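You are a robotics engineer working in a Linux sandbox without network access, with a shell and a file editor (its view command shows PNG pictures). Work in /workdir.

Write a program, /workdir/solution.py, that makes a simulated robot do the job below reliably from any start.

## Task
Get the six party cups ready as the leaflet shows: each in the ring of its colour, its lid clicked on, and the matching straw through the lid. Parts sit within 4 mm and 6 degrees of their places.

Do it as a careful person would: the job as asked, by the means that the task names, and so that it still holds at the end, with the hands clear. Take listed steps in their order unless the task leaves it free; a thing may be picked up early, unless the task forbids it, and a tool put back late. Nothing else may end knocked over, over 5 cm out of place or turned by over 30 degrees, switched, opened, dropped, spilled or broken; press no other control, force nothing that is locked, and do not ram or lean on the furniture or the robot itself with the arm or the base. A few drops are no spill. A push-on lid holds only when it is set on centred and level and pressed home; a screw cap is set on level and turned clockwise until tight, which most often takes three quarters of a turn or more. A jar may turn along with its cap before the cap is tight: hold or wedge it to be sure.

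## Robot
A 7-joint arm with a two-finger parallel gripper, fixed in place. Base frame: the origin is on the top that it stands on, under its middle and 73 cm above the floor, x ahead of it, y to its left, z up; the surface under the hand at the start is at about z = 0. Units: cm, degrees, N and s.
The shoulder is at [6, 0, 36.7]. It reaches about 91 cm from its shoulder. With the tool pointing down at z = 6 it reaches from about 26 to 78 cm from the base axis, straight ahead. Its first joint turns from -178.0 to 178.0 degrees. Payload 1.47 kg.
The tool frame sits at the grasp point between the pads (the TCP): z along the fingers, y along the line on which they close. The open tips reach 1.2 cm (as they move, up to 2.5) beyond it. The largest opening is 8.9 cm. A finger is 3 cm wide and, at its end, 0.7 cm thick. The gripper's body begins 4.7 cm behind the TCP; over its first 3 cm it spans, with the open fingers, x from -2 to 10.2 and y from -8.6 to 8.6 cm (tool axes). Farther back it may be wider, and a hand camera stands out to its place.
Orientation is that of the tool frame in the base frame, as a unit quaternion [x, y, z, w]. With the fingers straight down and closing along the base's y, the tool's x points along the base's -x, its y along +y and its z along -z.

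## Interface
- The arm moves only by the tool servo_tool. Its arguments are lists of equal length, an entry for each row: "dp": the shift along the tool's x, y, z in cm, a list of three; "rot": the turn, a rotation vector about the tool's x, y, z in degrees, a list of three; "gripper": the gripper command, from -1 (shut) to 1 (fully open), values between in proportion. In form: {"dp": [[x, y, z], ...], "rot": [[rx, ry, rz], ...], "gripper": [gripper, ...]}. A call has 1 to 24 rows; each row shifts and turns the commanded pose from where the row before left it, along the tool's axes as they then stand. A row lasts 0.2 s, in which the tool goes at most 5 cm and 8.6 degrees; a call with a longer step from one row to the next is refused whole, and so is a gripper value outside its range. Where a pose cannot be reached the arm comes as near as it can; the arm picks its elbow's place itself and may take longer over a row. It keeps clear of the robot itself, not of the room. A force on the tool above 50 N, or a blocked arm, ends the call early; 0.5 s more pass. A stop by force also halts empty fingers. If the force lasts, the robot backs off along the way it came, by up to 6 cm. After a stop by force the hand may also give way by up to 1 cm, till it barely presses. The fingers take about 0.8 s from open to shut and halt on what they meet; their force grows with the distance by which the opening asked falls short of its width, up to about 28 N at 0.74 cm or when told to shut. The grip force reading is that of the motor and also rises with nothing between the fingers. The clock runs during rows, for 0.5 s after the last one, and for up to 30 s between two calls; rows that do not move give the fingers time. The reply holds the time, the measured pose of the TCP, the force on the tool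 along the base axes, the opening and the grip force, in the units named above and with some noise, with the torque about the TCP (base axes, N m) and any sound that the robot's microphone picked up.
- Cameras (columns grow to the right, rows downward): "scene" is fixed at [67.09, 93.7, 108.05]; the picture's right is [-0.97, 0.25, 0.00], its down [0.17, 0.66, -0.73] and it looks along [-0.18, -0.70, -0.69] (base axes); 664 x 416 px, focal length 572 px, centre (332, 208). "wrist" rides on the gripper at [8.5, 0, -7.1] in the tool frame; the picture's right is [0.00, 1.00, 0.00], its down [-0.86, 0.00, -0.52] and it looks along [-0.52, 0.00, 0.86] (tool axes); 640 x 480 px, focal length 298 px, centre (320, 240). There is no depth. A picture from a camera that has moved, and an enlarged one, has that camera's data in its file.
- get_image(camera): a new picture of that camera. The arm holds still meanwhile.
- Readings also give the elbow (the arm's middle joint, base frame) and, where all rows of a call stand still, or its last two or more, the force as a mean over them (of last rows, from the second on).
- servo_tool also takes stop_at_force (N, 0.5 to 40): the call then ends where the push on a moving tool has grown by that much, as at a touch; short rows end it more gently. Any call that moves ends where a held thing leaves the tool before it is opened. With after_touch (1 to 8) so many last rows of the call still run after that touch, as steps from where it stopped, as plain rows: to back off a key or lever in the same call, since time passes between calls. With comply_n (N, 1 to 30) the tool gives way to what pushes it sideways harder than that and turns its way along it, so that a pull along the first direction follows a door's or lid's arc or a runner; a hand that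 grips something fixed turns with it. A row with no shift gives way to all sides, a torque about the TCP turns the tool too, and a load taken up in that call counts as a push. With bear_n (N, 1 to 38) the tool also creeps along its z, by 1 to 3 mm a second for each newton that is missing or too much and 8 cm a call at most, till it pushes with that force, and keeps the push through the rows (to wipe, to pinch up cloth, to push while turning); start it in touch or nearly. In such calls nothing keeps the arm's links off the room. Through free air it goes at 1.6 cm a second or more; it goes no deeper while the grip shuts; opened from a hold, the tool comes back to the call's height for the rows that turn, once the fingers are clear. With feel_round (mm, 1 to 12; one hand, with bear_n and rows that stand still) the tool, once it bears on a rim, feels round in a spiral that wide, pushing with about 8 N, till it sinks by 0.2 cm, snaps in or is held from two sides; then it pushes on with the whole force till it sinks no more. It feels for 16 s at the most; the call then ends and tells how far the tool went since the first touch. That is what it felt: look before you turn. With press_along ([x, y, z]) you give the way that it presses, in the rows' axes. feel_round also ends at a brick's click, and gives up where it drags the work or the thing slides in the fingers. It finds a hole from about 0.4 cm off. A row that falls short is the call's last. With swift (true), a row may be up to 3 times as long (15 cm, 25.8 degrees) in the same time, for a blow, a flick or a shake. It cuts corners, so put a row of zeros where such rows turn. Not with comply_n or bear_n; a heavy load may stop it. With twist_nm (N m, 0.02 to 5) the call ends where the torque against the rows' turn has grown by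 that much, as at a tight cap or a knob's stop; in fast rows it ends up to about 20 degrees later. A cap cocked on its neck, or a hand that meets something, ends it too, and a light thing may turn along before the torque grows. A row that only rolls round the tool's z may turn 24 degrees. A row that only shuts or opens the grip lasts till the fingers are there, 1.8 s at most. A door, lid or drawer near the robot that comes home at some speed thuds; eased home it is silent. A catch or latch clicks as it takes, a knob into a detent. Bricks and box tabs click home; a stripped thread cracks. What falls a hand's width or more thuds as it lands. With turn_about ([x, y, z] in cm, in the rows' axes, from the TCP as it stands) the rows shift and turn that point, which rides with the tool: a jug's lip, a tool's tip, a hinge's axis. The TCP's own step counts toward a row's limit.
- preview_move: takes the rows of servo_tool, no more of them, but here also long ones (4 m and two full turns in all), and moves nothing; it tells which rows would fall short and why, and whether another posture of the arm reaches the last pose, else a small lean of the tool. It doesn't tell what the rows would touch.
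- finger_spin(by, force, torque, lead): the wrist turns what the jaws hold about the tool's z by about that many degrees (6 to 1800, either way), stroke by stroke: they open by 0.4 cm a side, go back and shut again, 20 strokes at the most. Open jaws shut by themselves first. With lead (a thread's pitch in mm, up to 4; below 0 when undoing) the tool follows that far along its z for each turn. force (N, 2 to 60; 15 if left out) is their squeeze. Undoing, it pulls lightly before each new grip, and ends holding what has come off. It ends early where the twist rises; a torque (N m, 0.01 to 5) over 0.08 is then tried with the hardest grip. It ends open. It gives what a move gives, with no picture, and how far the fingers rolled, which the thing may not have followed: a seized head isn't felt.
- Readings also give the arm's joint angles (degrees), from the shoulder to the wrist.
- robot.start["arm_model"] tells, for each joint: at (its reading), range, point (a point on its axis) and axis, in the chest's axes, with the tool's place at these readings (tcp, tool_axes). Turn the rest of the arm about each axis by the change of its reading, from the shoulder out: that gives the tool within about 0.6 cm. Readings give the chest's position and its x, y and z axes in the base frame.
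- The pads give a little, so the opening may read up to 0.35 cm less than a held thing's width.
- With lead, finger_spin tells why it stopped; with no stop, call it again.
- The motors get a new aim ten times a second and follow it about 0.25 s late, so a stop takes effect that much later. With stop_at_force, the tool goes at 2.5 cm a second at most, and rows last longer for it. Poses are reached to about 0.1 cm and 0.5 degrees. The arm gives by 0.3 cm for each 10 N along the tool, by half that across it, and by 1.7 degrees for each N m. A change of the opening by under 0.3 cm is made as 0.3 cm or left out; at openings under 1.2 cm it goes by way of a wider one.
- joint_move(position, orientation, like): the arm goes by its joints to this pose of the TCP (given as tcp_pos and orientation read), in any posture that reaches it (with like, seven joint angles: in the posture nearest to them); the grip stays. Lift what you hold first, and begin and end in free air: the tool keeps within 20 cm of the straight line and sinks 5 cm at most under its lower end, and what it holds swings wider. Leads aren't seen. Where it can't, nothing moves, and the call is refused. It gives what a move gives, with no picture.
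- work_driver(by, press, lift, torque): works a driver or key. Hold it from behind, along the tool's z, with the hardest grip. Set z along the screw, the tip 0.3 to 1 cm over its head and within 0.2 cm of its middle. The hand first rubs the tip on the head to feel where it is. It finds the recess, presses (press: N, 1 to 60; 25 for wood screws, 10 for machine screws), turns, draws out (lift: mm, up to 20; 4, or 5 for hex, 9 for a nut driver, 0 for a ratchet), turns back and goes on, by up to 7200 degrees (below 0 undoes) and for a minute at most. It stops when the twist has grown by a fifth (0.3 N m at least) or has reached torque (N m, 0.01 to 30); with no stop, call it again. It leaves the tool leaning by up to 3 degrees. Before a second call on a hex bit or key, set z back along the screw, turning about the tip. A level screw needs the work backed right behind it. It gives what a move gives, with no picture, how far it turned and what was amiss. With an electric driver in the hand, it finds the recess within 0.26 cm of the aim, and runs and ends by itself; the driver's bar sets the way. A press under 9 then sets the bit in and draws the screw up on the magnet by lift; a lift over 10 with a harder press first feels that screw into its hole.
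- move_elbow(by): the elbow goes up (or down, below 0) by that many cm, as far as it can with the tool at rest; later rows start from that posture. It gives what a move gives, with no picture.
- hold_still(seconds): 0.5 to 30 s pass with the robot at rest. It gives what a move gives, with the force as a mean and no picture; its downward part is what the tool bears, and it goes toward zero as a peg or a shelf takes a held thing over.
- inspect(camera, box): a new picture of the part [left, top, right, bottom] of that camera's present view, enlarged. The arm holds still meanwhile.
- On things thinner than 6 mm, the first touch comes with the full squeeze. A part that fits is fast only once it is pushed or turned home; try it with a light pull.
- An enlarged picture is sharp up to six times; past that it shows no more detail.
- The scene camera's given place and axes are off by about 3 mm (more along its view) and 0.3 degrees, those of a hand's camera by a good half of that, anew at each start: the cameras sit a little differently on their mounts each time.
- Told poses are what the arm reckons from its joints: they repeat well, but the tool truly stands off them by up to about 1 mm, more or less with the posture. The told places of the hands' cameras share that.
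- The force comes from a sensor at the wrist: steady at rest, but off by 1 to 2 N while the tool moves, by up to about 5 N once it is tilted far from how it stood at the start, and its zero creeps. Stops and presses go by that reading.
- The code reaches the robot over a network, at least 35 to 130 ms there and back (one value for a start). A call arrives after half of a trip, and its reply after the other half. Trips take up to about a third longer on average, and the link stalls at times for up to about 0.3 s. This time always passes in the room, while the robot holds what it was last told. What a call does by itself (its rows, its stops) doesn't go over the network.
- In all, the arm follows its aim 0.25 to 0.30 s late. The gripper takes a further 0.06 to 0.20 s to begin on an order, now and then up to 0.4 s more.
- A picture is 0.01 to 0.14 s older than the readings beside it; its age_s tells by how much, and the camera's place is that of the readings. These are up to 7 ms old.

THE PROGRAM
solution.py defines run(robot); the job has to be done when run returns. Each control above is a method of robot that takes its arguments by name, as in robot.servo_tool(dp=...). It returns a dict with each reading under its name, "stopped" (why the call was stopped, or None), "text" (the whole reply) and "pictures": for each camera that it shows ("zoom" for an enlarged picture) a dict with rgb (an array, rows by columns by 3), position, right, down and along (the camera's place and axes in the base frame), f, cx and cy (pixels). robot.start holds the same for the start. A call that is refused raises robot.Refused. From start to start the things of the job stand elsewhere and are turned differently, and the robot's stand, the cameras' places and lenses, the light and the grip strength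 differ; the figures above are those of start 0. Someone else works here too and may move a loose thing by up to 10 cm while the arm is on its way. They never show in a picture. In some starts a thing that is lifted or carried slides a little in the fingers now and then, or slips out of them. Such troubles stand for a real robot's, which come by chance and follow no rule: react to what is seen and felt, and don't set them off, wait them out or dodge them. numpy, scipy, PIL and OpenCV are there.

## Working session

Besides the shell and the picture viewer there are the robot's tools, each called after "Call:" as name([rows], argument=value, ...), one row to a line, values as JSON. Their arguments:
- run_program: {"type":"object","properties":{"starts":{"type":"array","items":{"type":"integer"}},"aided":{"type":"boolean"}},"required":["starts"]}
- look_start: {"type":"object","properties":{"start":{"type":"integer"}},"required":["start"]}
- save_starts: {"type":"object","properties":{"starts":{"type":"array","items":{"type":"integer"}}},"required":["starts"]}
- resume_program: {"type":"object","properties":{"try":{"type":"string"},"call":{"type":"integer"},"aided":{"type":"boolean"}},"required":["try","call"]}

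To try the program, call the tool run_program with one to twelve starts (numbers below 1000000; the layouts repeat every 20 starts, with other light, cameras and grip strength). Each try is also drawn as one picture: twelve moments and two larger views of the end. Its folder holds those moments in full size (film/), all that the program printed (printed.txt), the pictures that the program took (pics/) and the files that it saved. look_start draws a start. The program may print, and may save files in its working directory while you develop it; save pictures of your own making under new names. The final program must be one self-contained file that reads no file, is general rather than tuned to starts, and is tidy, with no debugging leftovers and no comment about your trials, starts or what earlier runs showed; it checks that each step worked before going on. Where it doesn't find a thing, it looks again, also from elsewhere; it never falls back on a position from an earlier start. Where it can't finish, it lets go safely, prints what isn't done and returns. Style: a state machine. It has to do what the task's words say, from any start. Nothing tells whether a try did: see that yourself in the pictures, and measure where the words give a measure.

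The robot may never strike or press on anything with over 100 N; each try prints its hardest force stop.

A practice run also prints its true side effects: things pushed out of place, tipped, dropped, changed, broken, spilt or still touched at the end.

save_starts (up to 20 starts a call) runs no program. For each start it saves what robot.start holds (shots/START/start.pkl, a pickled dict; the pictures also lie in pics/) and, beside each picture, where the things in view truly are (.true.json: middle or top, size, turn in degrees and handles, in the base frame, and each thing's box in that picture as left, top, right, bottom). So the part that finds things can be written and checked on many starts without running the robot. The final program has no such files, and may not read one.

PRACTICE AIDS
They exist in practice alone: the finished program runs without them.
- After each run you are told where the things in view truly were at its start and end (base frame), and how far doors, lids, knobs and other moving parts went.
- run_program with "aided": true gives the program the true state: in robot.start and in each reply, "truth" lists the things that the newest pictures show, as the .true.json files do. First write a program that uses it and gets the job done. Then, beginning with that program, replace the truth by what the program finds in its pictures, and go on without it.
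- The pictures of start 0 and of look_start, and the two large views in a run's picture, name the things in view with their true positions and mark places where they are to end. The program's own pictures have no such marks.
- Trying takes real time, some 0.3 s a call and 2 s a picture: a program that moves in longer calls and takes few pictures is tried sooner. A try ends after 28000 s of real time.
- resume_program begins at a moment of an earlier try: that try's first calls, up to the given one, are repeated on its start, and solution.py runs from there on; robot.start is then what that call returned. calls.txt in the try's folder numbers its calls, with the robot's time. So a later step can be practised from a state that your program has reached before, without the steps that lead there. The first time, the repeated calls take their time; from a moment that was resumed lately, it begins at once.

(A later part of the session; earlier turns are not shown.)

```bash
cd /workdir; cat src/c_parts.py
```

```text
# ---------------------------------------------------------------- cups, lids and straws

def cone_edges(view, part, low, high, count, colour, contrast, pale=0.0):
    """Edges of a cone between two (height, radius) pairs: the two sides, then per end its outline
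    and the arc that crosses the cone itself."""
    (h0, r0), (h1, r1) = low, high
    slope = (r1 - r0) / (h1 - h0)
    eye = view.eye.p - part.foot
    eye_height = eye @ part.axis
    toward = eye - eye_height * part.axis
    cosine = (r0 + slope * (eye_height - h0)) / max(np.linalg.norm(toward), 1e-6)
    toward = unit(toward)
    sideways = np.cross(part.axis, toward)
    shares = np.linspace(0.06, 0.94, 17)
    edges = []
    for side in (1, -1):
        c = np.clip(cosine, -1, 1)
        radial = c * toward + side * np.sqrt(1 - c * c) * sideways
        points = part.at(h0 + shares * (h1 - h0)) + np.outer(r0 + shares * (r1 - r0), radial)
        every = np.ones((len(points), 1))
        edges.append(Edge(points, every * (part.axis + slope * radial), every * radial,
                          np.full(len(points), abs(cosine) < 0.97), colour, True, contrast, pale))
    for (height, radius), end in ((low, -1), (high, 1)):
        points, along, radial = circle(part.at(height), part.axis, radius, count)
        front = radial @ toward > cosine
        faced = end * (eye_height - height) > 0
        off = radial if faced else np.tile(end * part.axis, (count, 1))
        edges.append(Edge(points, along, off, front != faced, colour, True, contrast, pale))
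        edges.append(Edge(points, along, radial, front & faced, colour, False, contrast, pale))
    return edges


def cup_edges(view, cup):
    """A cup's outline, its mouth, and as much of its floor as shows through the mouth."""
    height = (view.eye.p - cup.foot) @ cup.axis
    from_above = unit(view.eye.p - cup.top) @ cup.axis > 0.1
    edges = cone_edges(view, cup, (0, CUP_FOOT), (CUP_HEIGHT, CUP_RIM), 48, cup.colour, 0.06, 0.7)
    points, along, radial = circle(cup.top, cup.axis, CUP_RIM - CUP_WALL, 48)
    edges[-1] = Edge(points, along, -radial, np.full(48, from_above), cup.colour, False, 0.06)
    edges[-2].shown &= view.scale(cup.top) > 20 or not from_above
    points, along, radial = circle(cup.at(CUP_FLOOR[1]), cup.axis, CUP_FLOOR[0], 36)
    at_mouth = points + (view.eye.p - points) * (CUP_HEIGHT - CUP_FLOOR[1]) / max(height - CUP_FLOOR[1], 1.0)
    shown = from_above & (np.linalg.norm(at_mouth - cup.top, axis=1) < CUP_RIM - CUP_WALL - 0.12)
    return edges + [Edge(points, along, radial, shown, None, False, 0.06)]


def lid_edges(view, lid):
    """The circles of a lid's profile. Each shows where a face that ends there is turned to the camera."""
    normals = unit(np.diff(LID_PROFILE, axis=0)[:, ::-1] * [1, -1])
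    edges = []
    for index, (radius, height) in list(enumerate(LID_PROFILE))[1:]:
        points, along, radial = circle(lid.at(height), lid.axis, radius, 48 if radius > HUB_RADIUS else 20)
        sight = unit(view.eye.p - points)
        facing = np.c_[np.sum(sight * radial, 1), sight @ lid.axis] @ normals[index - 1:index + 1].T
        shown = (facing.min(1) if (radius, height) == (HUB_RADIUS, LID_DISC) else facing.max(1)) > 0.12
        if radius > HUB_RADIUS:
            climb = (np.linspace(LID_DISC + 0.01, LID_HEIGHT, 5)[:, None] - height) / np.maximum(sight @ lid.axis, 0.05)
            passing = np.cross(points + climb[..., None] * sight - lid.foot, lid.axis)
            shown &= np.linalg.norm(passing, axis=2).min(0) > HUB_RADIUS + 0.15
        if HUB_RADIUS > radius > 0.6 and view.scale(lid.top) < 14:
            shown[:] = False
        edges.append(Edge(points, along, radial, shown, None, False, 0.03 if radius > HUB_RADIUS else 0.02))
    return edges


def straw_edges(view, straw, swell):
    """A straw's outline and its dark mouths. It may look wider than it is by swell."""
    edges = cone_edges(view, straw, (0, STRAW_RADIUS + swell), (STRAW_LENGTH, STRAW_RADIUS + swell), 8, straw.colour, 0.06, 0.4)[:2]
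    ends = cone_edges(view, straw, (0, STRAW_RADIUS), (STRAW_LENGTH, STRAW_RADIUS), 64, straw.colour, 0.06, 0.35)
    for centre, out, outline in ((straw.foot, -straw.axis, ends[2]), (straw.top, straw.axis, ends[4])):
        sight = unit(view.eye.p - centre)
        points, along, radial = circle(centre, straw.axis, STRAW_BORE, 64)
        lengthwise = np.abs(radial @ unit(sight - (sight @ out) * out)) > 0.6
        outline.shown &= lengthwise & (sight @ out < 0.3)
        edges += [outline, Edge(points[::2], along[::2], radial[::2], lengthwise[::2] & (sight @ out >= 0.3), None, False, 0.04, rising=True)]
    return edges


def part_edges(view, part, swell=0.0):
    if part.kind == "straw":
        return straw_edges(view, part, swell)
    return cup_edges(view, part) if part.kind == "cup" else lid_edges(view, part)


def part_hull(part):
    low, high, length = {"cup": (CUP_FOOT, CUP_RIM, CUP_HEIGHT), "lid": (LID_RADIUS, LID_RADIUS, LID_DISC),
                         "straw": (STRAW_RADIUS, STRAW_RADIUS, STRAW_LENGTH)}[part.kind]
    return np.vstack([circle(part.foot, part.axis, low, 24)[0], circle(part.at(length), part.axis, high, 24)[0]])


def fit_part(views, guess, spread, tilt, spans, pivot=None, frame=np.eye(3), others=(), floor=None):
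    """Refine a part's pose.

    Its point at the height pivot may shift by about spread along the frame's axes, and its axis may
    swing by about tilt. Other parts may hide it, and so does all that lies under the height floor.
    """
    pivot = guess.length / 2 if pivot is None else pivot
    swings = np.array(across(guess.axis))

    def at(x):
        axis = unit(guess.axis + np.radians(x[3:5]) @ swings)
        return guess.placed(guess.at(pivot) + frame @ x[:3] - pivot * axis, axis)

    def shape(x, view):
        return part_edges(view, at(x), *x[5:])

    def visible(x, view):
        edges = shape(x, view)
        for edge in edges:
            if floor is not None:
                edge.shown = edge.shown & (edge.points[:, 2] > floor)
            if others:
                edge.shown = edge.shown & ~hidden_by(view, edge.points, others)
        return edges

    straw = guess.kind == "straw"
    spreads = np.r_[np.broadcast_to(spread, 3), tilt, tilt, [0.1] * straw]
    x, score = fit_edges(views, shape, 0 * spreads, spreads, spans, visible, enough=0.1 if straw and floor else 0.25)
    part = at(x)
    part.score = score
    return part


def pixels(view, part, spans):
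    """Search spans given in cm, as pixels at a part."""
    return np.maximum(np.array(spans) * view.scale(part.middle), 2)


def straw_shade(view, straw, points):
    """How surely the picture has a straw's colour at points along its line, taken over its width."""
    sideways = unit(np.cross(straw.axis, view.eye.p - straw.middle))
    rgb = sample(view.rgb, view.project(points[:, None] + np.outer(np.linspace(-0.22, 0.22, 11), sideways))).mean(1)
    return shade_of(cv2.cvtColor(cv2.blur(rgb[None], (3, 1)), cv2.COLOR_RGB2HSV)[0], straw.colour, 1.3)


def ends_agree(view, straw):
    """How well a straw's colour runs up to its two ends and no farther, from -1 to 1."""
    total, steps = 0.0, np.arange(0.15, 0.9, 0.05)
    for centre, out in ((straw.foot, -straw.axis), (straw.top, straw.axis)):
        sight = unit(view.eye.p - centre)
        way, rim = unit(out - (out @ sight) * sight), STRAW_RADIUS * (out @ sight)
        inside, beyond = (straw_shade(view, straw, centre + np.outer(each, way)) for each in (-rim - steps, abs(rim) + steps))
        total += (inside.mean() - beyond.mean()) / 2
    return total


def upper_end(view, held):
    """The height along a held straw's axis up to which its colour runs in the picture."""
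    straw, heights = held.carried_by(view.tool), STRAW_LENGTH + np.arange(-1.8, 2.8, 0.05)
    return heights[np.cumsum(straw_shade(view, straw, straw.at(heights)) - 0.4).argmax()]


def swings(part, point, axes, angles):
    return [part.swung(point, angle * axis) for axis in axes for angle in angles]


def slides(part, ways, lengths):
    return [part.placed(part.foot + length * way, part.axis) for way in ways for length in lengths]


def better(best, refit, starts, margin=0.06, merit=lambda part: part.score):
    """A fit, or one from another start if that is clearly better."""
    rival = max(map(refit, starts), key=merit)
    return max(refit(rival), rival, key=merit) if merit(rival) > merit(best) + margin else best


def best_tilt(best, refit, height, angles):
    """Tip a fit about its point at this height for as long as that makes it better."""
    for _ in range(3):
        axes = circle(np.zeros(3), best.axis, 1.0, 7)[0]
        best, before = better(best, refit, swings(best, best.at(height), axes, angles)), best
        if best is before:
            break
    return best


def fit_held(view, guess):
    """How a part sits in the fingers, where it may have swung or slid."""
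    tool, straw = view.tool, guess.kind == "straw"
    pivot = float(np.clip((tool.to_base(1.2 * EZ) - guess.foot) @ guess.axis, 0, guess.length))
    spread, tilt, spans = ((0.15, 0.1, 0.3), 3, (0.35, 0.2, 0, 0)) if straw else ((0.4, 0.15, 0.4), 4, (0.6, 0.35, 0.2, 0, 0))

    def refit(part):
        return fit_part([view], part, spread, tilt, pixels(view, part, spans), pivot, tool.R)

    def merit(part):
        return part.score + 0.6 * ends_agree(view, part)

    best, closing = refit(guess), tool.R[:, 1]
    if straw:
        best = better(best, refit, swings(guess, guess.top, [closing], np.arange(-30, 31, 2.5)), 0.15, merit)
        sight, lengths = unit(view.eye.p - best.foot), np.arange(-1.2, 3.7, 0.4)
        feet = best.foot + np.outer(lengths, sight) / max(sight @ best.axis, 0.5)
        return better(best, refit, [best.placed(foot, top - foot) for foot, top in zip(feet, best.at(STRAW_LENGTH + lengths))], 0.15, merit)
    best = better(best, refit, swings(guess, guess.at(pivot), [closing], (-30, -20, -10, 10, 20, 30)))
    best = better(best, refit, slides(best, (best.axis, unit(np.cross(best.axis, closing))), (-1.6, -0.8, 0.8, 1.6)))
    return best_tilt(best, refit, pivot, (7, 14))


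def peaks(response, least, spacing, most):
    """Indices of the highest separate peaks of a map."""
    size = 2 * int(spacing) + 1
    top = (response >= cv2.dilate(response, np.ones((size, size), np.uint8))) & (response > least)
    return sorted(zip(*np.nonzero(top)), key=lambda index: -response[index])[:most]


def distinct(parts, spacing):
    """The best of each group of fits that lie at one place."""
    kept = []
    for part in sorted(parts, key=lambda part: -part.score):
        if all(np.linalg.norm(part.middle - other.middle) > spacing for other in kept):
            kept.append(part)
    return kept


def colour_fill(view, part):
    """The share of a part's visible outline that has its colour."""
    inside = view.outline([part_hull(part)]) * view.free
    for colour in COLOURS:
        if colour != part.colour:
            inside = inside * (1 - view.shade(colour))
    return float((inside * view.shade(part.colour)).sum() / max(inside.sum(), 1))


def blobs(view, colour, thickness, ignore=None):
    """The middle and the area of each patch of a colour that is thicker than this, in pixels."""
    mask = np.uint8(view.shade(colour) * view.free > 0.5)
    if ignore is not None:
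        mask &= 1 - ignore
    mask = cv2.morphologyEx(mask, cv2.MORPH_CLOSE, disc_kernel(0.15 * view.f / view.eye.p[2]))
    mask = cv2.morphologyEx(mask, cv2.MORPH_OPEN, disc_kernel(thickness / 2))
    moments = [cv2.moments(cv2.convexHull(c)) for c in cv2.findContours(mask, cv2.RETR_EXTERNAL, cv2.CHAIN_APPROX_SIMPLE)[0]]
    return [(np.array([m["m10"], m["m01"]]) / m["m00"] + 0.5, m["m00"]) for m in moments if m["m00"] > 60]


def detect_cups(view, colour, ignore=None):
    """Cups of a colour that stand on the table."""
    cups = []
    for centroid, area in blobs(view, colour, 0.7 * view.f / view.eye.p[2], ignore):
        middle = view.on_level(centroid, 5.6)
        if reach(middle) < 105 and 12 < area / view.scale(middle) ** 2 < 90:
            guess = Part("cup", colour, np.r_[middle[:2], 0.5], EZ)
            cup = fit_part([view], guess, (1.5, 1.5, 0.15), 8, pixels(view, guess, (1.3, 0.8, 0.4, 0.2, 0)))
            cup.score *= float(ramp(colour_fill(view, cup), 0.4, 0.75))
            cups.append(cup)
    return cups


def lid_response(view, grid, step):
    """How much the picture looks like a white disc with a dark hole at each point of a level grid."""
    white = np.log(cv2.GaussianBlur(view.rgb.min(2), (0, 0), 0.8) + 0.02)
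    uv = view.project(grid)
    free = sample(view.free, uv)
    level = sample(white, uv) * free

    def mean(inner, outer):
        kernel = annulus(inner, outer, step)
        return convolve(level, kernel) / np.maximum(convolve(free, kernel), 0.05)

    disc = mean(2.0, 2.9)
    hole = sample(white, view.project(grid + (LID_HEIGHT - LID_DISC - 0.15) * EZ))
    hole = cv2.erode(hole, np.ones((3, 3), np.uint8))
    grey = convolve(sample(view.shade("grey"), uv), annulus(0, 2.8, step))
    return (np.clip(disc - mean(3.3, 4.0), 0, 0.6) * np.clip(disc - hole + 0.1, 0, 0.6) * ramp(grey, 0.5, 0.8)
            * (convolve(free, annulus(0, 3.4, step)) > 0.75)).astype(np.float32)


def detect_lids(view, centre, half, foot=MAT_TOP, others=(), most=9):
    """Lids that lie right side up at about this height, in a square round a point."""
    step = 0.3
    grid = level_grid(centre, half + 4, step, foot + LID_DISC)
    lids = []
    for index in peaks(lid_response(view, grid, step), 0.03, 2 / step, most):
        guess = Part("lid", None, np.r_[grid[index][:2], foot], EZ)
        if unit(view.eye.p - guess.foot)[2] > 0.6:
            lids.append(fit_part([view], guess, (0.6, 0.6, 0.1), 4, pixels(view, guess, (0.45, 0.3, 0, 0)), others=others))
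    return lids


def straw_response(views, colour, grid, foot=MAT_TOP, floor=RACK_TOP):
    """How much the pictures look as if a straw of this colour stood at each point of a level grid."""
    top = foot + STRAW_LENGTH
    probes = [(z, 1.0) for z in np.linspace(floor + 0.4, top - 0.2, 10)] + [(top + 1.6, -0.7), (floor - 1.8, -0.7)]
    hits, seen = 0, 0
    for view in views:
        thin = cv2.dilate(view.streaks(colour, 1.6 * view.f / max(view.eye.p[2] - top, 10)), disc_kernel(1))
        for z, weight in probes:
            uv = view.project(grid + z * EZ)
            free = sample(view.free, uv)
            hits = hits + weight * free * sample(thin, uv)
            seen = seen + max(weight, 0) * free
    return cv2.GaussianBlur((hits / (seen + 3)).astype(np.float32), (0, 0), 0.7)


def search_rack(views, centre, half, step=0.35):
    """The row of six straws: the rack's pose, with its yaw leading away from the robot, and the straws."""
    grid = level_grid(centre, half, step, 0.0)
    responses = np.array([straw_response(views, colour, grid) for colour in COLOURS])
    places = (np.arange(6) - 2.5) * RACK_PITCH
    anyone = cv2.dilate(responses.max(0), disc_kernel(1))
    rack = Fixture(np.asarray(centre[:2], float), 0.0)
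    for yaw in range(0, 180, 2):
        total = sum(shifted(anyone, place * heading(yaw + 90) / step) for place in places) / 6
        peak = np.unravel_index(total.argmax(), total.shape)
        if total[peak] > rack.score:
            rack = Fixture(grid[peak][:2], yaw if heading(yaw) @ (grid[peak] - SHOULDER) > 0 else yaw - 180, total[peak])
    masks = [np.linalg.norm(grid - rack.at(0, place, 0), axis=2) < 1.2 for place in places]
    merits = np.array([[(response * mask).max() for mask in masks] for response in responses])
    straws = []
    for row, column in zip(*linear_sum_assignment(-merits)):
        peak = np.unravel_index((responses[row] * masks[column] + 1e-3 * masks[column]).argmax(), anyone.shape)
        straws.append(Part("straw", COLOURS[row], grid[peak] + MAT_TOP * EZ, EZ, float(merits[row, column])))
    return rack, straws


# ---------------------------------------------------------------- parts that lie anyhow

def on_table(point):
    return reach(point) < 100 and -1.0 < point[2] < 20


def fit_anyhow(views, guesses, others):
    """The best of some guesses at a part, fitted to those pictures that show it."""
    fits = []
    for guess in guesses:
        showing = [view for view in views if view.sees(part_hull(guess)).mean() > 0.5]
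        if len(showing) > 1:
            near = [other for other in others if apart(other.middle, guess.middle) < 16]
            rough = fit_part(showing, guess, 1.0, 12, pixels(showing[0], guess, (1.2, 0.8, 0.5, 0.3)), others=near)
            fits.append(fit_part(showing, rough, 0.5, 6, pixels(showing[0], guess, (0.4, 0.25, 0, 0)), others=near))
            if guess.colour:
                fits[-1].score *= float(ramp(np.median([colour_fill(view, fits[-1]) for view in showing]), 0.3, 0.65))
    return [max(fits, key=lambda part: part.score)] if fits else []


def find_cups(views, colour, others):
    """Cups of a colour in any pose, from where the lines of sight to its patches cross."""
    sights = [(view, unit(view.ray(centroid))) for view in views
              for centroid, _ in blobs(view, colour, 1.6 * view.f / view.eye.p[2])]
    crossings = []
    for (one, a), (other, b) in combinations(sights, 2):
        if one is not other and angle_between(a, b) > 8:
            s, t = np.linalg.lstsq(np.c_[a, -b], other.eye.p - one.eye.p, rcond=None)[0]
            ends = np.array([one.eye.p + s * a, other.eye.p + t * b])
            miss = np.linalg.norm(ends[0] - ends[1])
            if miss < 2.5 and on_table(ends.mean(0)):
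                crossings.append(Part("cup", colour, ends.mean(0) - CUP_HEIGHT / 2 * EZ, EZ, -miss))
    axes = np.array([EZ, -EZ] + [np.cos(rise) * heading(yaw) + np.sin(rise) * EZ
                                 for rise in (-0.5, 0.08, 0.6, 1.1) for yaw in range(0, 360, 15)])
    cups = []
    for crossing in distinct(crossings, 1.5)[:8]:
        guesses = [crossing.placed(crossing.middle - CUP_HEIGHT / 2 * axis, axis) for axis in axes]
        hulls = crossing.middle + 0.9 * (np.array([part_hull(guess) for guess in guesses]) - crossing.middle)
        cover = sum(sample(view.shade(colour), view.project(hulls)).mean(1) for view in views)
        best = [guesses[index] for index in np.argsort(-cover)[:2]]
        cups += fit_anyhow(views, best + [best[0].flipped(), crossing], others)
    return cups


def find_straws(views, colour, others):
    """Straws of a colour in any pose, from where the planes of sight to its streaks cross."""
    streaks = {view: view.streaks(colour, 2.2 * view.f / view.eye.p[2]) * view.free for view in views}
    planes = []
    for view, streak in streaks.items():
        count, labels, stats, _ = cv2.connectedComponentsWithStats(np.uint8(streak > 0.4))
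        for label in 1 + np.argsort(-stats[1:, cv2.CC_STAT_AREA])[:5]:
            line = cv2.fitLine(np.float32(np.argwhere(labels == label)[:, ::-1] + 0.5), cv2.DIST_WELSCH, 3, 0.01, 0.01).ravel()
            planes.append((view, unit(np.cross(view.ray(line[2:]), view.ray(line[2:] + 20 * line[:2])))))
    ticks, window = np.arange(-60, 60, 0.25), np.ones(int(4 * STRAW_LENGTH))
    guesses = []
    for (one, a), (other, b) in combinations(planes, 2):
        axis = np.cross(a, b)
        if one is not other and np.linalg.norm(axis) > 0.15:
            axis = unit(axis) * np.sign(axis[2])
            point = np.linalg.solve([a, b, axis], [a @ one.eye.p, b @ other.eye.p, axis @ one.on_level(one.centre, 0)])
            cover = sum(sample(streak, view.project(point + np.outer(ticks, axis))) for view, streak in streaks.items())
            sums = np.convolve(cover, window, "valid")
            guesses.append(Part("straw", colour, point + ticks[sums.argmax()] * axis, axis, sums.max()))
    guesses = distinct([guess for guess in guesses if on_table(guess.foot) and on_table(guess.middle)], 1.0)[:3]
    return [straw for guess in guesses for straw in fit_anyhow(views, [guess], others)]


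def find_lids(views, centre, half, others):
    """Lids on the table, on the carrier or on its cups, either side up."""
    guesses = []
    for foot in (MAT_TOP, 3.0, CARRIER_TOP, 8.2, RIM_LEVEL, RIM_LEVEL + 2):
        grid = level_grid(centre, half, 0.4, foot + LID_DISC)
        responses = np.sort([lid_response(view, grid, 0.4) for view in views], 0)
        response = cv2.dilate(responses[-1], disc_kernel(1)) * cv2.dilate(responses[-2], disc_kernel(1))
        response = cv2.GaussianBlur(np.sqrt(response), (0, 0), 1)
        guesses += [Part("lid", None, grid[index] - LID_DISC * EZ, EZ, response[index]) for index in peaks(response, 0.01, 5, 12)]
    known = [other for other in others if other.kind == "lid"]
    guesses = [guess for guess in guesses if all(np.linalg.norm(guess.foot - lid.foot) > 2.8 for lid in known)]
    return [lid for guess in distinct(guesses, 2.0)[:8] for lid in fit_anyhow(views, [guess, guess.flipped()], others)
            if all(np.linalg.norm(lid.foot - other.foot) > 1.5 for other in known)]


# ---------------------------------------------------------------- the leaflet

def leaflet_edge(leaflet, count):
    """The border of the leaflet, a white sheet whose foot is at its centre and that leans toward its yaw."""
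    slope = np.radians(LEAFLET_SLOPE)
    way, up = heading(leaflet.yaw + 90), np.cos(slope) * heading(leaflet.yaw) + np.sin(slope) * EZ
    middle = leaflet.at(0, 0, MAT_TOP) + LEAFLET_HEIGHT / 2 * up
    shares = np.linspace(-0.46, 0.46, count)[:, None]
    sides = [(middle + side * depth / 2 * off + shares * length * along, along + 0 * shares, side * off + 0 * shares)
             for along, length, off, depth in ((way, LEAFLET_WIDTH, up, LEAFLET_HEIGHT), (up, LEAFLET_HEIGHT, way, LEAFLET_WIDTH))
             for side in (1, -1)]
    return Edge(*(np.vstack(column) for column in zip(*sides)), np.ones(4 * count, bool), "grey", False, 0.04)


def search_leaflet(views, rack):
    """The leaflet stands at the back of the table, about in line with the rack."""
    behind, aside = np.meshgrid(np.arange(-4, 24, 0.8), np.arange(-60, 60, 0.8))
    grid = rack.at(behind[..., None], aside[..., None], 0)
    whites = [np.log(cv2.GaussianBlur(view.rgb.min(2), (0, 0), 1.0) + 0.02) for view in views]
    best = Fixture(rack.centre, rack.yaw)
    for yaw in rack.yaw + np.arange(-12, 13, 2):
        border = leaflet_edge(Fixture(np.zeros(2), yaw), 7)
        total, seen = 0, 0
        for view, white in zip(views, whites):
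            inner, outer = (view.project(grid[:, :, None] + border.points + side * border.off) for side in (-0.6, 0.6))
            free = sample(view.free, inner) * sample(view.free, outer)
            step = np.clip(sample(white, inner) - sample(white, outer), -0.3, 0.3) * sample(view.shade("grey"), inner)
            total, seen = total + (free * step).sum(2), seen + free.sum(2)
        response = total / (seen + 30)
        peak = np.unravel_index(response.argmax(), response.shape)
        if response[peak] > best.score:
            best = Fixture(grid[peak][:2], yaw, response[peak])
    x, score = fit_edges(views, lambda x, view: [leaflet_edge(Fixture(x[:2], x[2]), 24)],
                         np.r_[best.centre, best.yaw], (1, 1, 3), (8, 5, 3), pixel=1.0)
    return Fixture(x[:2], x[2], score)
```

```bash
cd /workdir; cat src/d_plan.py src/e_scene.py
```

```text
# ---------------------------------------------------------------- the arm and what it may hit

class Arm:
    """The arm's kinematics, for many poses at once, in the posture with the elbow up."""

    def __init__(self, start):
        model = start["arm_model"]
        chest = Pose(np.array(start["chest position"]), np.array(start["chest axes"]).T)
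        self.rest = np.array(model["at"])
        self.points = chest.to_base(model["point"])
        self.axes = unit(np.array(model["axis"]) @ chest.R.T)
        self.tool = Pose(chest.to_base(model["tcp"]), chest.R @ np.array(model["tool_axes"]).T)
        self.skews = np.array([np.cross(np.eye(3), axis) for axis in self.axes])

    def forward(self, joints):
        """The tool's poses, and a point on each joint's axis with that axis."""
        R, shift = np.tile(np.eye(3), (len(joints), 1, 1)), np.zeros((len(joints), 3))
        points, axes = [], []
        for point, axis, skew, angle in zip(self.points, self.axes, self.skews, np.radians(joints - self.rest).T):
            points.append(R @ point + shift)
            axes.append(R @ axis)
            R = R @ (np.eye(3) + np.sin(angle)[:, None, None] * skew + (1 - np.cos(angle))[:, None, None] * (skew @ skew))
            shift = points[-1] - R @ point
        return Pose(R @ self.tool.p + shift, R @ self.tool.R), np.stack(points, 1), np.stack(axes, 1)

    def solve(self, poses):
        """Joint angles, joint places and strain for these poses; the strain is endless out of reach."""
        polar = to_polar(poses)
        joints = np.tile([0.0, 10, 0, 120, 0, 50, 0], (len(polar), 1))
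        joints[:, 0], joints[:, 6] = polar[:, 1], -polar[:, 3]
        ease = np.array([1, 1, 0.1, 1, 1, 1, 1])
        for _ in range(16):
            tool, points, axes = self.forward(joints)
            miss = np.hstack([poses.p - tool.p, 20 * np.radians(turn_of(poses.R @ tool.R.swapaxes(1, 2)))])
            slopes = np.concatenate([np.cross(axes, tool.p[:, None] - points), 20 * axes], 2) * ease[:, None]
            step = np.degrees(slopes @ np.linalg.solve(slopes.swapaxes(1, 2) @ slopes + np.eye(6), miss[..., None]))[..., 0]
            joints += ease * step / np.maximum(np.abs(step).max(1, keepdims=True) / 25, 1)
        stretch = np.linalg.norm(points[:, 4] - SHOULDER, axis=1)
        strain = (excess(stretch, 59.5, 63.8) + excess(joints[:, 3], 166, 178) + excess(-joints[:, 1], 45, 65)
                  + excess(np.abs(joints[:, 4]), 30, 110) + excess(np.abs(joints[:, 6]), 140, 170)
                  + excess(np.abs(joints[:, 2]), 5, 40) + excess(-joints[:, 5], -28, -8))
        return joints, points, np.where(np.linalg.norm(miss, axis=1) < 0.2, strain, np.inf)


def excess(value, free, limit):
    """A cost that is nil up to free, grows to 2 at the limit and is endless past it."""
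    share = np.maximum((value - free) / (limit - free), 0)
    return np.where(share > 1, np.inf, 2 * share ** 2)


def to_polar(poses):
    """Poses as radius and bearing about the first axis, height, the camera's side and the tool's tilt."""
    x, y = (poses.p - SHOULDER)[..., 0], (poses.p - SHOULDER)[..., 1]
    azimuth = np.degrees(np.arctan2(y, x))
    local = turn(np.multiply.outer(-azimuth, EZ)) @ poses.R @ TOOL_DOWN
    up = local[..., 2]
    tilt = unit(np.cross(EZ, up)) * np.degrees(np.arccos(np.clip(up[..., 2:], -1, 1)))
    side = turn_of(turn(-tilt) @ local)[..., 2]
    return np.stack([np.hypot(x, y), azimuth, poses.p[..., 2], side, tilt[..., 0], tilt[..., 1]], -1)


def from_polar(polar):
    radius, azimuth, z, side, tilt_x, tilt_y = np.moveaxis(np.asarray(polar, float), -1, 0)
    swing = turn(np.multiply.outer(azimuth, EZ))
    tilt = turn(np.stack([tilt_x, tilt_y, 0 * z], -1))
    place = SHOULDER * [1, 1, 0] + radius[..., None] * swing[..., 0] + z[..., None] * EZ
    return Pose(place, swing @ tilt @ turn(np.multiply.outer(side, EZ)) @ TOOL_DOWN)


@dataclass
class Solid:
    """A box of three half sizes, or a cylinder along its z of a radius and a half height."""
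    pose: Pose
    half: tuple

    def distance(self, points):
        local = np.abs(self.pose.to_local(points))
        if len(self.half) == 2:
            local = np.stack([np.hypot(local[..., 0], local[..., 1]), local[..., 2]], -1)
        beyond = local - self.half
        return np.linalg.norm(np.maximum(beyond, 0), axis=-1) + np.minimum(beyond.max(-1), 0)


def upright(centre, half, yaw=0.0):
    return Solid(Pose(np.asarray(centre, float), turn(yaw * EZ)), half)


def part_solids(part):
    pieces = {"cup": [(0, CUP_HEIGHT / 2, (CUP_RIM + CUP_FOOT) / 2), (CUP_HEIGHT / 2, CUP_HEIGHT, CUP_RIM)],
              "lid": [(0, LID_DISC, LID_RADIUS), (LID_DISC, LID_HEIGHT, HUB_RADIUS)],
              "straw": [(0, STRAW_LENGTH, STRAW_RADIUS)]}[part.kind]
    axes = align(EZ, part.axis)
    return [Solid(Pose(part.at((low + high) / 2), axes), (radius, (high - low) / 2)) for low, high, radius in pieces]


TABLE = upright((0, 0, -20), (200, 200, 20))
STAND = [upright((0.15, 4.2, 8.4), (13.65, 17.3, 1.7)), upright((6, 0, 11.3), (6.8, 1.3)),
         upright((6, 0, 19), (5.8, 9)), upright((6, 0, 35), (8.5, 9)), upright((-10.8, 16.7, 60), (4, 50))]


def hand_balls(gap):
    """Balls (x, y, z, radius) that cover the hand, in the tool frame."""
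    tip, half = tip_reach(gap), gap / 2
    finger = [(x, half + 0.4, tip - z, 0.45) for x in (-1.1, 0, 1.1) for z in (0.45, 1.5, 2.5, 3.5)]
    finger += [(x, half + y, tip - z, radius) for x in (-0.6, 0.6)
               for y, z, radius in ((1.1, 4.6, 1.05), (1.8, 5.3, 1.2), (2.6, 6.1, 1.55))]
    finger += [(0, half / 2 + 3.05, tip / 2 - 7.6, 1.8), (0, 0.8 * half + 4.1, tip - 7.35, 0.9)]
    body = [(0, y, z, 2.25) for y in (1, 3) for z in (-6.7, -9)] + [(0, 2.0, -12, 3.2)]
    box = [(-4.7, 0.75, z, 1.15) for z in (-8.9, -10.1, -11.3)]
    side = np.array(finger + body + box)
    wrist = [(0, 0, z, 4.4) for z in (-14, -17, -21, -25)] + [(0, -4.2, -16.8, 1.1)]
    camera = [(9.1, 0, -8.1, 2.25), (6.8, 0, -10, 1.3), (4.8, 0, -11.6, 1.3)]
    return np.vstack([side, side * [1, -1, 1, 1], wrist, camera])


def part_balls(part):
    if part.kind == "straw":
        return np.c_[part.at(np.linspace(0.4, STRAW_LENGTH, 16)), np.full(16, 0.45)]
    rings = [(0.45, LID_RADIUS)] if part.kind == "lid" else zip((0.45, 2.3, 4.3, 6.3, 8.1), np.linspace(CUP_FOOT, CUP_RIM, 5))
    centres = np.vstack([circle(part.at(height), part.axis, radius - 0.4, 14)[0] for height, radius in rings])
    return np.c_[centres, np.full(len(centres), 0.45)]


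def crowding(poses, balls, solids, wanted, least):
    """For each pose, a cost of the balls' nearness to the solids; endless where they come within least."""
    centres = poses.p[:, None] + balls[:, :3] @ poses.R.swapaxes(1, 2)
    size = (np.linalg.norm(balls[:, :3], axis=1) + balls[:, 3]).max()
    cost = np.zeros(len(centres))
    for solid in solids:
        near = solid.distance(poses.p) < size + wanted
        if near.any():
            cost[near] += excess(-(solid.distance(centres[near]) - balls[:, 3]).min(1), -wanted, -least)
    return cost


# ---------------------------------------------------------------- planning

def nominal_hold(kind, lean, lower=0.0, grounded=False):
    """A part in the tool frame as it is to be held: the fingers at this angle to its axis, and this much lower than usual.

    A lid is taken by its hub, or from its open side by its skirt. A straw that lies on something is
    taken with the pads' lowest corner.
    """
    sine, cosine = np.sin(np.radians(lean)), np.cos(np.radians(lean))
    if kind == "lid" and cosine < 0:
        height, point = 0.35, (0, 0, tip_reach(2 * LID_RADIUS) - 0.7)
    elif kind == "lid":
        aside = np.clip(-2.0 * sine, -0.7, 0.7)
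        height, point = LID_DISC + 0.17 + (1.5 - abs(aside)) * abs(sine), (aside, 0, tip_reach(2 * HUB_RADIUS))
    elif kind == "cup":
        height, point = CUP_HEIGHT - 0.6, (0, 0, 0.3)
    elif grounded:
        corner = np.array([1.5 * np.sign(lean), 0, tip_reach(2 * STRAW_RADIUS)])
        height, point = STRAW_LENGTH - 1.2, corner - STRAW_RADIUS * np.sign(lean) * np.array([cosine, 0, sine])
    else:
        height, point = STRAW_LENGTH - 1.4, (0, 0, 0.6)
    axis = np.array([sine, 0, -cosine])
    return Part(kind, None, point - (height - lower) * axis, axis)


def lean_of(held):
    return float(np.degrees(np.arctan2(held.axis[0], -held.axis[2])))


def girth(held):
    """How wide a held part is between the fingers."""
    if held.kind == "cup":
        return 2 * float(np.interp(1.7 - held.foot @ held.axis, (0, CUP_HEIGHT), (CUP_FOOT, CUP_RIM)))
    return 2 * (STRAW_RADIUS if held.kind == "straw" else LID_RADIUS if held.axis[2] > 0 else HUB_RADIUS)


def opening(width):
    """The fingers' gap round a part of this width."""
    return max(width + 1.5, 2.6)


def working_holds(part):
    """(price, lean, lower) of the holds with which a part can be fitted in its place."""
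    low, high = STRAW_LEANS if part.kind == "straw" else (-60 - 25 * part.fallen, 60 + 25 * part.fallen)
    return [(LEAN_PRICE[part.kind] * (abs(lean) / 20) ** 1.5 + (max(-lean - 25 - 25 * part.fallen, 0) / 8) ** 2
             + (part.kind == "straw") * 3 * (max(lean - 10, 0) / 10) ** 2, lean, 0.0) for lean in range(low, high + 1, 5)]


def spare_holds(part):
    """(price, lean, lower) of the holds with which a part can be moved elsewhere or turned over."""
    if part.kind == "lid":
        handy = (137, -113) if part.tilt > 90 else (0,)
        return [(min(abs(wrap(lean - each)) for each in handy) / 4, lean, 0.0) for lean in range(-175, 181, 5)]
    leans, places = (range(-150, 151, 15), (0, 2.3, 4.6, 6.9)) if part.kind == "cup" else (range(-90, 1, 15), (0, 3, 6))
    return [(((abs(lean) - part.tilt) / 40) ** 2 + abs(lower - places[1]) / 6, lean, lower) for lean in leans for lower in places]


def poses_for(held, goal, yaws):
    """Tool poses that make a held part coincide with a goal, with the camera on the side of each yaw."""
    level = align(TOOL_DOWN @ held.axis, EZ) @ TOOL_DOWN
    R = align(EZ, goal.axis) @ turn(np.multiply.outer(yaws, EZ)) @ level
    return Pose(goal.foot - R @ held.foot, R)


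def aside_for_look(held, poses):
    """The level shift that brings what is under a held part into the camera's view."""
    distance = max({"cup": 3.5, "lid": 4.0, "straw": 2.0}[held.kind] + lean_of(held) / 11, 0)
    return -distance * unit(np.cross(poses.R[..., 1], -EZ))


def straight(start, end, step=3.5):
    """Poses along a straight line, without the first, with shorter steps at both ends."""
    swing = turn_of(end.R @ start.R.T)
    shares = eased(max(np.linalg.norm(end.p - start.p) / step, np.linalg.norm(swing) / 7))
    return Pose(start.p + np.outer(shares, end.p - start.p), turn(np.outer(shares, swing)) @ start.R)


def eased(steps):
    count = int(np.ceil(steps))
    weights = np.r_[0.5, np.ones(count - 1), 0.5] if count > 1 else np.ones(1)
    return np.cumsum(weights) / weights.sum()


def polar_path(corners):
    """Poses along the lines between polar corners, without the first."""
    rows = []
    for start, end in zip(corners, corners[1:]):
        change = end - start
        length = np.linalg.norm([change[0], np.radians(change[1]) * max(start[0], end[0]), change[2]])
        swing = abs(change[1] + change[3]) + np.linalg.norm(change[4:]) + abs(change[1]) * np.radians(np.hypot(*end[4:]) + np.hypot(*start[4:]))
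        if length > 0.01 or swing > 0.01 or not rows:
            rows.append(start + np.outer(eased(max(length / 3.8, swing / 7.5)), change))
    return from_polar(np.vstack(rows))


@dataclass
class Grasp:
    """How to take a part: the hold, the tool's pose, the way out, and whether the tips go down to what it lies on."""
    part: Part
    hold: Part
    pose: Pose
    way_out: np.ndarray
    grounded: bool
    cost: float

    def follow(self, seen):
        """Adapt to a better measure of the part's pose."""
        R = align(self.pose.R @ self.hold.axis, seen.axis) @ self.pose.R
        self.pose = Pose(seen.foot - R @ self.hold.foot, R)


class Planner:
    """Chooses grasps, viewpoints and routes that the arm reaches with room to spare."""

    def __init__(self, arm, scene):
        self.arm, self.scene = arm, scene
        self.chance = np.random.default_rng(0)
        self.whim = 0.0

    def strain(self, poses):
        """The cost of the arm's posture, and of its forearm's nearness to the tall things."""
        _, points, strain = self.arm.solve(poses)
        forearm = np.stack([points[:, 3] + share * (points[:, 4] - points[:, 3]) for share in (0.4, 0.7, 1.0)], 1)
        for solid in self.scene.furniture():
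            strain = strain + excess(-solid.distance(forearm).min(1), -9.0, -6.0)
        return strain

    def side_cost(self, poses):
        return 0.12 * (to_polar(poses)[:, 3] / 90) ** 2 + self.whim * self.chance.random(len(poses.p))

    def grasp_at(self, part, hold, grounded, solids):
        """The best grasp of a part with this hold."""
        yaws = np.degrees(np.arctan2(part.axis[1], part.axis[0])) + np.arange(0, 360, 7.5)
        poses = poses_for(hold, part, yaws)
        hand, checked = hand_balls(opening(girth(hold))), poses.moved(0.7 * grounded * EZ)
        cost = np.max([crowding(checked.backed(back), hand, solids, 2.2, 0.3) for back in (0, 2.5, 5, STANDOFF)], 0)
        if part.tilt > 60:
            cost += excess(np.abs(poses.R[:, 2, 1]), 0.0, 0.14 if grounded else 0.8)
        if not np.isfinite(cost.min()):
            return None
        cost += self.side_cost(poses) + self.strain(poses) + self.strain(poses.backed(STANDOFF))
        up = EZ if part.fallen else part.axis
        sunk = not part.fallen and min(solid.distance(part.at(0.5)) for solid in solids) < 0
        ways = [unit(up - share * (poses.R[..., 2] + up)) for share in ((0.0,) if sunk else (0.0, 1.0, 1.5))]
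        lifts = np.array([np.max([np.maximum(crowding(poses.moved(way * rise), hand_balls(girth(hold)), solids, 2.0, 0.2),
                                             crowding(poses.moved(way * rise), part_balls(hold), solids, 2.0, -0.7))
                                  for rise in np.linspace(4.6 if sunk else 2.5, STANDOFF, 3)], 0) for way in ways])
        best = int(np.argmin(cost + lifts.min(0)))
        return Grasp(part, hold, poses[best], ways[lifts[:, best].argmin()][best], grounded, float(cost[best] + lifts[:, best].min()))

    def placing(self, held, goal):
        """The best side for the camera while a held part is put at its goal, and the cost of it."""
        yaws = bearing(goal.foot) + np.arange(-165, 181, 7.5)
        poses = poses_for(held, goal, yaws)
        above = poses.moved(self.scene.clear_rise(goal) * EZ)
        look = above.moved(aside_for_look(held, above))
        under = [part for part in self.scene.placed.values() if apart(part.foot, goal.foot) < CUP_RIM]
        hand, solids = hand_balls(opening(girth(held))), self.scene.solids(without=under)
        cost = np.max([crowding(each, hand, solids, 2.2, 0.3) for each in (poses, poses.moved(3 * EZ), above, look)], 0)
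        if np.isfinite(cost.min()):
            cost += self.side_cost(poses) + np.max([self.strain(each) for each in (poses, above, look)], 0)
            cost += crowding(look, part_balls(held), solids, 1.5, 0.5)
        return yaws[cost.argmin()], float(cost.min())

    def grasp(self, part, goal=None, without=()):
        """The best grasp for taking a part to its goal or, with no goal, just for moving it; or None."""
        solids, manners = self.scene.solids(without=[part, *without]), [(part, False)]
        if part.kind == "straw" and part.fallen:
            manners = [(end, grounded) for end in (part, part.flipped()) for grounded in (False, True)]
        best, least = None, np.inf
        for price, lean, lower in sorted(working_holds(part) if goal else spare_holds(part)):
            for end, grounded in manners:
                hold = nominal_hold(part.kind, lean, lower, grounded)
                grasp = self.grasp_at(end, hold, grounded, solids) if price + grounded < least else None
                if grasp and grasp.cost + price + grounded < least:
                    grasp.cost += price + grounded + (self.placing(hold, goal)[1] if goal else 0)
                    if grasp.cost < least:
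                        best, least = grasp, grasp.cost
        return best

    def blocker(self, part):
        """The nearest of the loose cups and lids that keep the hand from a part, or None."""
        others = [other for other in self.scene.near(part) if other in self.scene.loose and other.kind != "straw"]
        if others and self.grasp(part, without=others):
            return min(others, key=lambda other: apart(other.middle, part.middle))
        return None

    def resting_place(self, held, goal):
        """Where to leave a held part so that it is easily taken to its goal, and the camera's side for it."""
        doubtful = []
        for place in self.scene.resting_places(held):
            yaw, cost = self.placing(held, place)
            if cost < 6:
                grasp = self.grasp(place, goal) if place.fallen and held.kind != "lid" else None
                doubtful.append((grasp.cost if grasp else np.inf, len(doubtful), place, yaw))
                if not place.fallen or held.kind == "lid" or len(doubtful) == 6:
                    break
        if not doubtful:
            raise Trouble(f"there is no room to put the {held.name} down")
        return min(doubtful)[2:]

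    def viewpoint(self, point, distance, side=0.0, lean=0.0, held=None):
        """A pose from which the camera sees a point, as near as can be to this side and lean."""
        sides, leans = (grid.ravel() for grid in np.meshgrid(np.arange(-150, 151, 15), np.arange(-30, 51, 10)))
        R = tool_axes(bearing(point) + sides, leans)
        balls = self.balls(FULL_GAP, held)
        for farther in (0, 5, 10, 16):
            poses = Pose(point - R @ (CAMERA_AT + (distance + farther) * LINE_OF_SIGHT), R)
            cost = ((sides - side) / 70) ** 2 + ((leans - lean) / 22) ** 2 + self.whim * self.chance.random(len(R))
            cost += self.strain(poses) + crowding(poses, balls, self.scene.solids(), 5.0, 2.5)
            if np.isfinite(cost.min()):
                return poses[cost.argmin()]
        raise Trouble("there is no place to look from")

    @staticmethod
    def balls(gap, held):
        return np.vstack([hand_balls(gap), part_balls(held)]) if held else hand_balls(gap)

    def route(self, start, end, gap, held=None):
        """Up, round the robot and down: the lowest such path that keeps well clear."""
        first, last = to_polar(start), to_polar(end)
        balls, solids = self.balls(gap, held), self.scene.solids()
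        ends = min(max(crowding(pose[None], balls, solids, 3.0, -1.0)[0] for pose in (start, end)), 2.0)
        best, best_cost = None, np.inf
        for rise in (None, 0, 3, 6, 10, 14, 19, 25):
            for radii in ((0, 99), (27, 99), (30, 48)):
                corners = [first, last]
                if rise is not None:
                    height = min(max(first[2], last[2]) + rise, max(first[2], last[2], 46))
                    corners[1:1] = [np.r_[np.clip(c[0], *radii), c[1], height, c[3:]] for c in (first, last)]
                path = polar_path(corners)
                dense = Pose(np.vstack([path.p, (path.p[1:] + path.p[:-1]) / 2]), np.vstack([path.R, path.R[1:]]))
                cost = 0.02 * len(path.p) + self.whim * self.chance.random()
                if cost < best_cost:
                    nearness = crowding(dense, balls, solids, 3.0, -1.0)
                    cost += 6 * max(nearness.max() - ends, 0) + 0.6 * nearness.sum()
                if cost < best_cost and np.isfinite(crowding(dense, balls, solids, 1.0, 0.1).max()):
                    cost += self.strain(path).max()
                    if cost < best_cost:
                        best, best_cost = path, cost
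        if best is None:
            raise Trouble("there is no clear route")
        return best


# ---------------------------------------------------------------- what is known of the table

# The tilts at which a part may be let go, and how far above the table. A slanted lid tips flat.
RESTS = {"cup": ((0, 0), (86, 0), (180, 0)), "straw": ((90, 0), (55, 0)),
         "lid": ((0, 0), (40, 0), (58, 0), (58, 1.5), (58, 3), (180, 0))}


class Scene:
    """The fixtures, the loose parts, and the parts that have been put in the carrier."""

    def __init__(self):
        self.carrier = self.rack = self.leaflet = None
        self.loose, self.lost, self.homes = [], [], []
        self.placed = {}

    def map(self, views):
        """Find the fixtures and the parts as they stand at the start."""
        self.carrier = fit_carrier(views, search_carrier(views, (35, 0), 50))
        self.rack, straws = search_rack(views, (25, -30), 50)
        self.leaflet = search_leaflet(views, self.rack)
        lids = distinct([lid for view in views for lid in detect_lids(view, self.rack.centre, 35) if lid.score > 0.72], 4)
        cups = []
        for colour in COLOURS:
            found = [cup for view in views for cup in detect_cups(view, colour, self.backdrop(view)) if cup.score > 0.3]
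            cups += distinct(found, 3)[:1]
        self.loose = cups + lids[:6] + straws

    def find(self, wanted, views, centre, half):
        """The likeliest sighting of a part that is not among the known ones, if there is any."""
        if wanted.kind == "lid":
            found = find_lids(views, centre, half, self.parts())
        elif wanted.kind == "cup":
            found = find_cups(views, wanted.colour, self.parts())
        else:
            found = find_straws(views, wanted.colour, self.parts())
            racked = [fit_part(views, wanted.placed(hole.foot, EZ), 0.3, 1.5, (5, 3, 2), others=self.near(hole), floor=RACK_TOP + 0.6)
                      for hole in self.free_holes() if any(view.sees(hole.top) for view in views)]
            found = [straw for straw in racked if straw.score > 0.55] or found
        found = [part for part in found if part.score > CONVINCING[part.kind] and on_table(part.middle)]
        return max(found, key=lambda part: part.score, default=None)

    def lose(self, part):
        self.loose = [other for other in self.loose if other is not part]
        self.lost.append(part)

    def likely_place(self, wanted):
        places = [home.foot for home in self.homes if home.kind == wanted.kind]
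        return wanted.placed(np.mean(places, 0), EZ) if places else wanted

    def free_holes(self):
        """The places in the rack that are empty now."""
        return [home for home in self.homes if home.kind == "straw" and all(apart(other.middle, home.foot) > 2 for other in self.loose)]

    def free_spots(self):
        """Points with much room round them, within the area in which the set was laid out."""
        area = cv2.convexHull(np.float32([home.foot[:2] for home in self.homes] + [self.carrier.centre[:2]]))
        points = level_grid(self.carrier.centre, 60, 2.0, 2.0).reshape(-1, 3)
        inside = np.array([cv2.pointPolygonTest(area, (x, y), True) for x, y, _ in points])
        room = np.min([solid.distance(points) for solid in self.solids() if solid is not TABLE], 0)
        merit = np.minimum(np.minimum(room, inside + 9), 13) - np.array([abs(reach(point) - 45) for point in points]) / 10
        spots = []
        for index in np.argsort(-merit):
            if len(spots) < 4 and inside[index] > -2 and room[index] > 4 and all(apart(points[index], spot) > 6 for spot in spots):
                spots.append(points[index])
        return spots

    def resting_places(self, part):
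        """Poses in which a part may be let go, the handiest first."""
        places, spots, solids = [], self.free_spots(), [solid for solid in self.solids() if solid is not TABLE]
        for tilt, drop in RESTS[part.kind]:
            for spot in spots:
                for yaw in (180, 120, -120, 60, -60, 0) if tilt % 180 else (0,):
                    axis = turn(tilt * heading(bearing(spot) + yaw + 90)) @ EZ
                    place = part.placed(spot - part.length / 2 * axis, axis)
                    points = np.vstack([part_hull(place), place.top])
                    if min(solid.distance(points).min() for solid in solids) > 1.5:
                        places.append(place.placed(place.foot + (MAT_TOP + drop - points[:, 2].min()) * EZ, axis))
        return places

    def near(self, part):
        return [other for other in self.parts() if other is not part and apart(other.middle, part.middle) < 17]

    def ready_for(self, kind, colour):
        return all((under, colour) in self.placed for under in KINDS[:KINDS.index(kind)])

    def goal(self, kind, colour):
        """Where a part belongs, given what already stands under it."""
        height = {"cup": CARRIER_FLOOR, "lid": LID_SEATED, "straw": STRAW_SEATED}[kind]
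        under = self.placed.get(({"lid": "cup", "straw": "lid"}.get(kind), colour))
        centre = under.top if under else self.carrier.slot(colour)
        return Part(kind, None if kind == "lid" else colour, np.r_[centre[:2], height], EZ)

    def clear_rise(self, goal):
        """How far above its goal a part hangs while the place is looked at."""
        return STANDOFF if goal.fallen else {"cup": 10.5, "lid": 5.0, "straw": 17.0}[goal.kind]

    def parts(self):
        return self.loose + list(self.placed.values())

    def move_carrier(self, carrier):
        """Take a new pose of the carrier, with all that stands in it."""
        old, new = (Pose(each.at(0, 0, 0), turn(each.yaw * EZ)) for each in (self.carrier, carrier))
        self.placed = {step: part.seen_from(old).carried_by(new) for step, part in self.placed.items()}
        self.carrier = carrier

    def backdrop(self, view):
        """A mask of the carrier's top, whose rings have the parts' colours."""
        x, y = CARRIER_HALF
        return view.outline([np.array([self.carrier.at(a, b, CARRIER_TOP) for a in (-x, x) for b in (-y, y)])])

    def furniture(self):
        """The leaflet, the wall behind it and the wall past the rack's far end."""
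        if self.leaflet is None:
            return []
        leaflet, slope = self.leaflet, np.radians(LEAFLET_SLOPE)
        depth, height = LEAFLET_HEIGHT * np.cos(slope), LEAFLET_HEIGHT * np.sin(slope)
        sheet = Pose(leaflet.at(depth / 2 + 1, 0, height / 2), turn(leaflet.yaw * EZ) @ turn(-LEAFLET_SLOPE * EY))
        side = np.sign(heading(leaflet.yaw + 90)[:2] @ (self.rack.centre - leaflet.centre))
        return [Solid(sheet, (LEAFLET_HEIGHT / 2 + 0.8, LEAFLET_WIDTH / 2 + 0.5, 1.5)),
                upright(leaflet.at(depth + 20, 0, 0), (20, 200, 200), leaflet.yaw),
                upright(self.rack.at(0, side * 55, 0), (200, 20, 200), self.rack.yaw)]

    def solids(self, without=()):
        solids = STAND + self.furniture() + [TABLE]
        if self.carrier:
            solids.append(upright(self.carrier.at(0, 0, 0), CARRIER_HALF + (CARRIER_TOP,), self.carrier.yaw))
        if self.rack:
            solids.append(upright(self.rack.at(0, 0, 0), (1.6, 14.0, RACK_TOP), self.rack.yaw))
        return solids + [solid for part in self.parts() if part not in without for solid in part_solids(part)]
```

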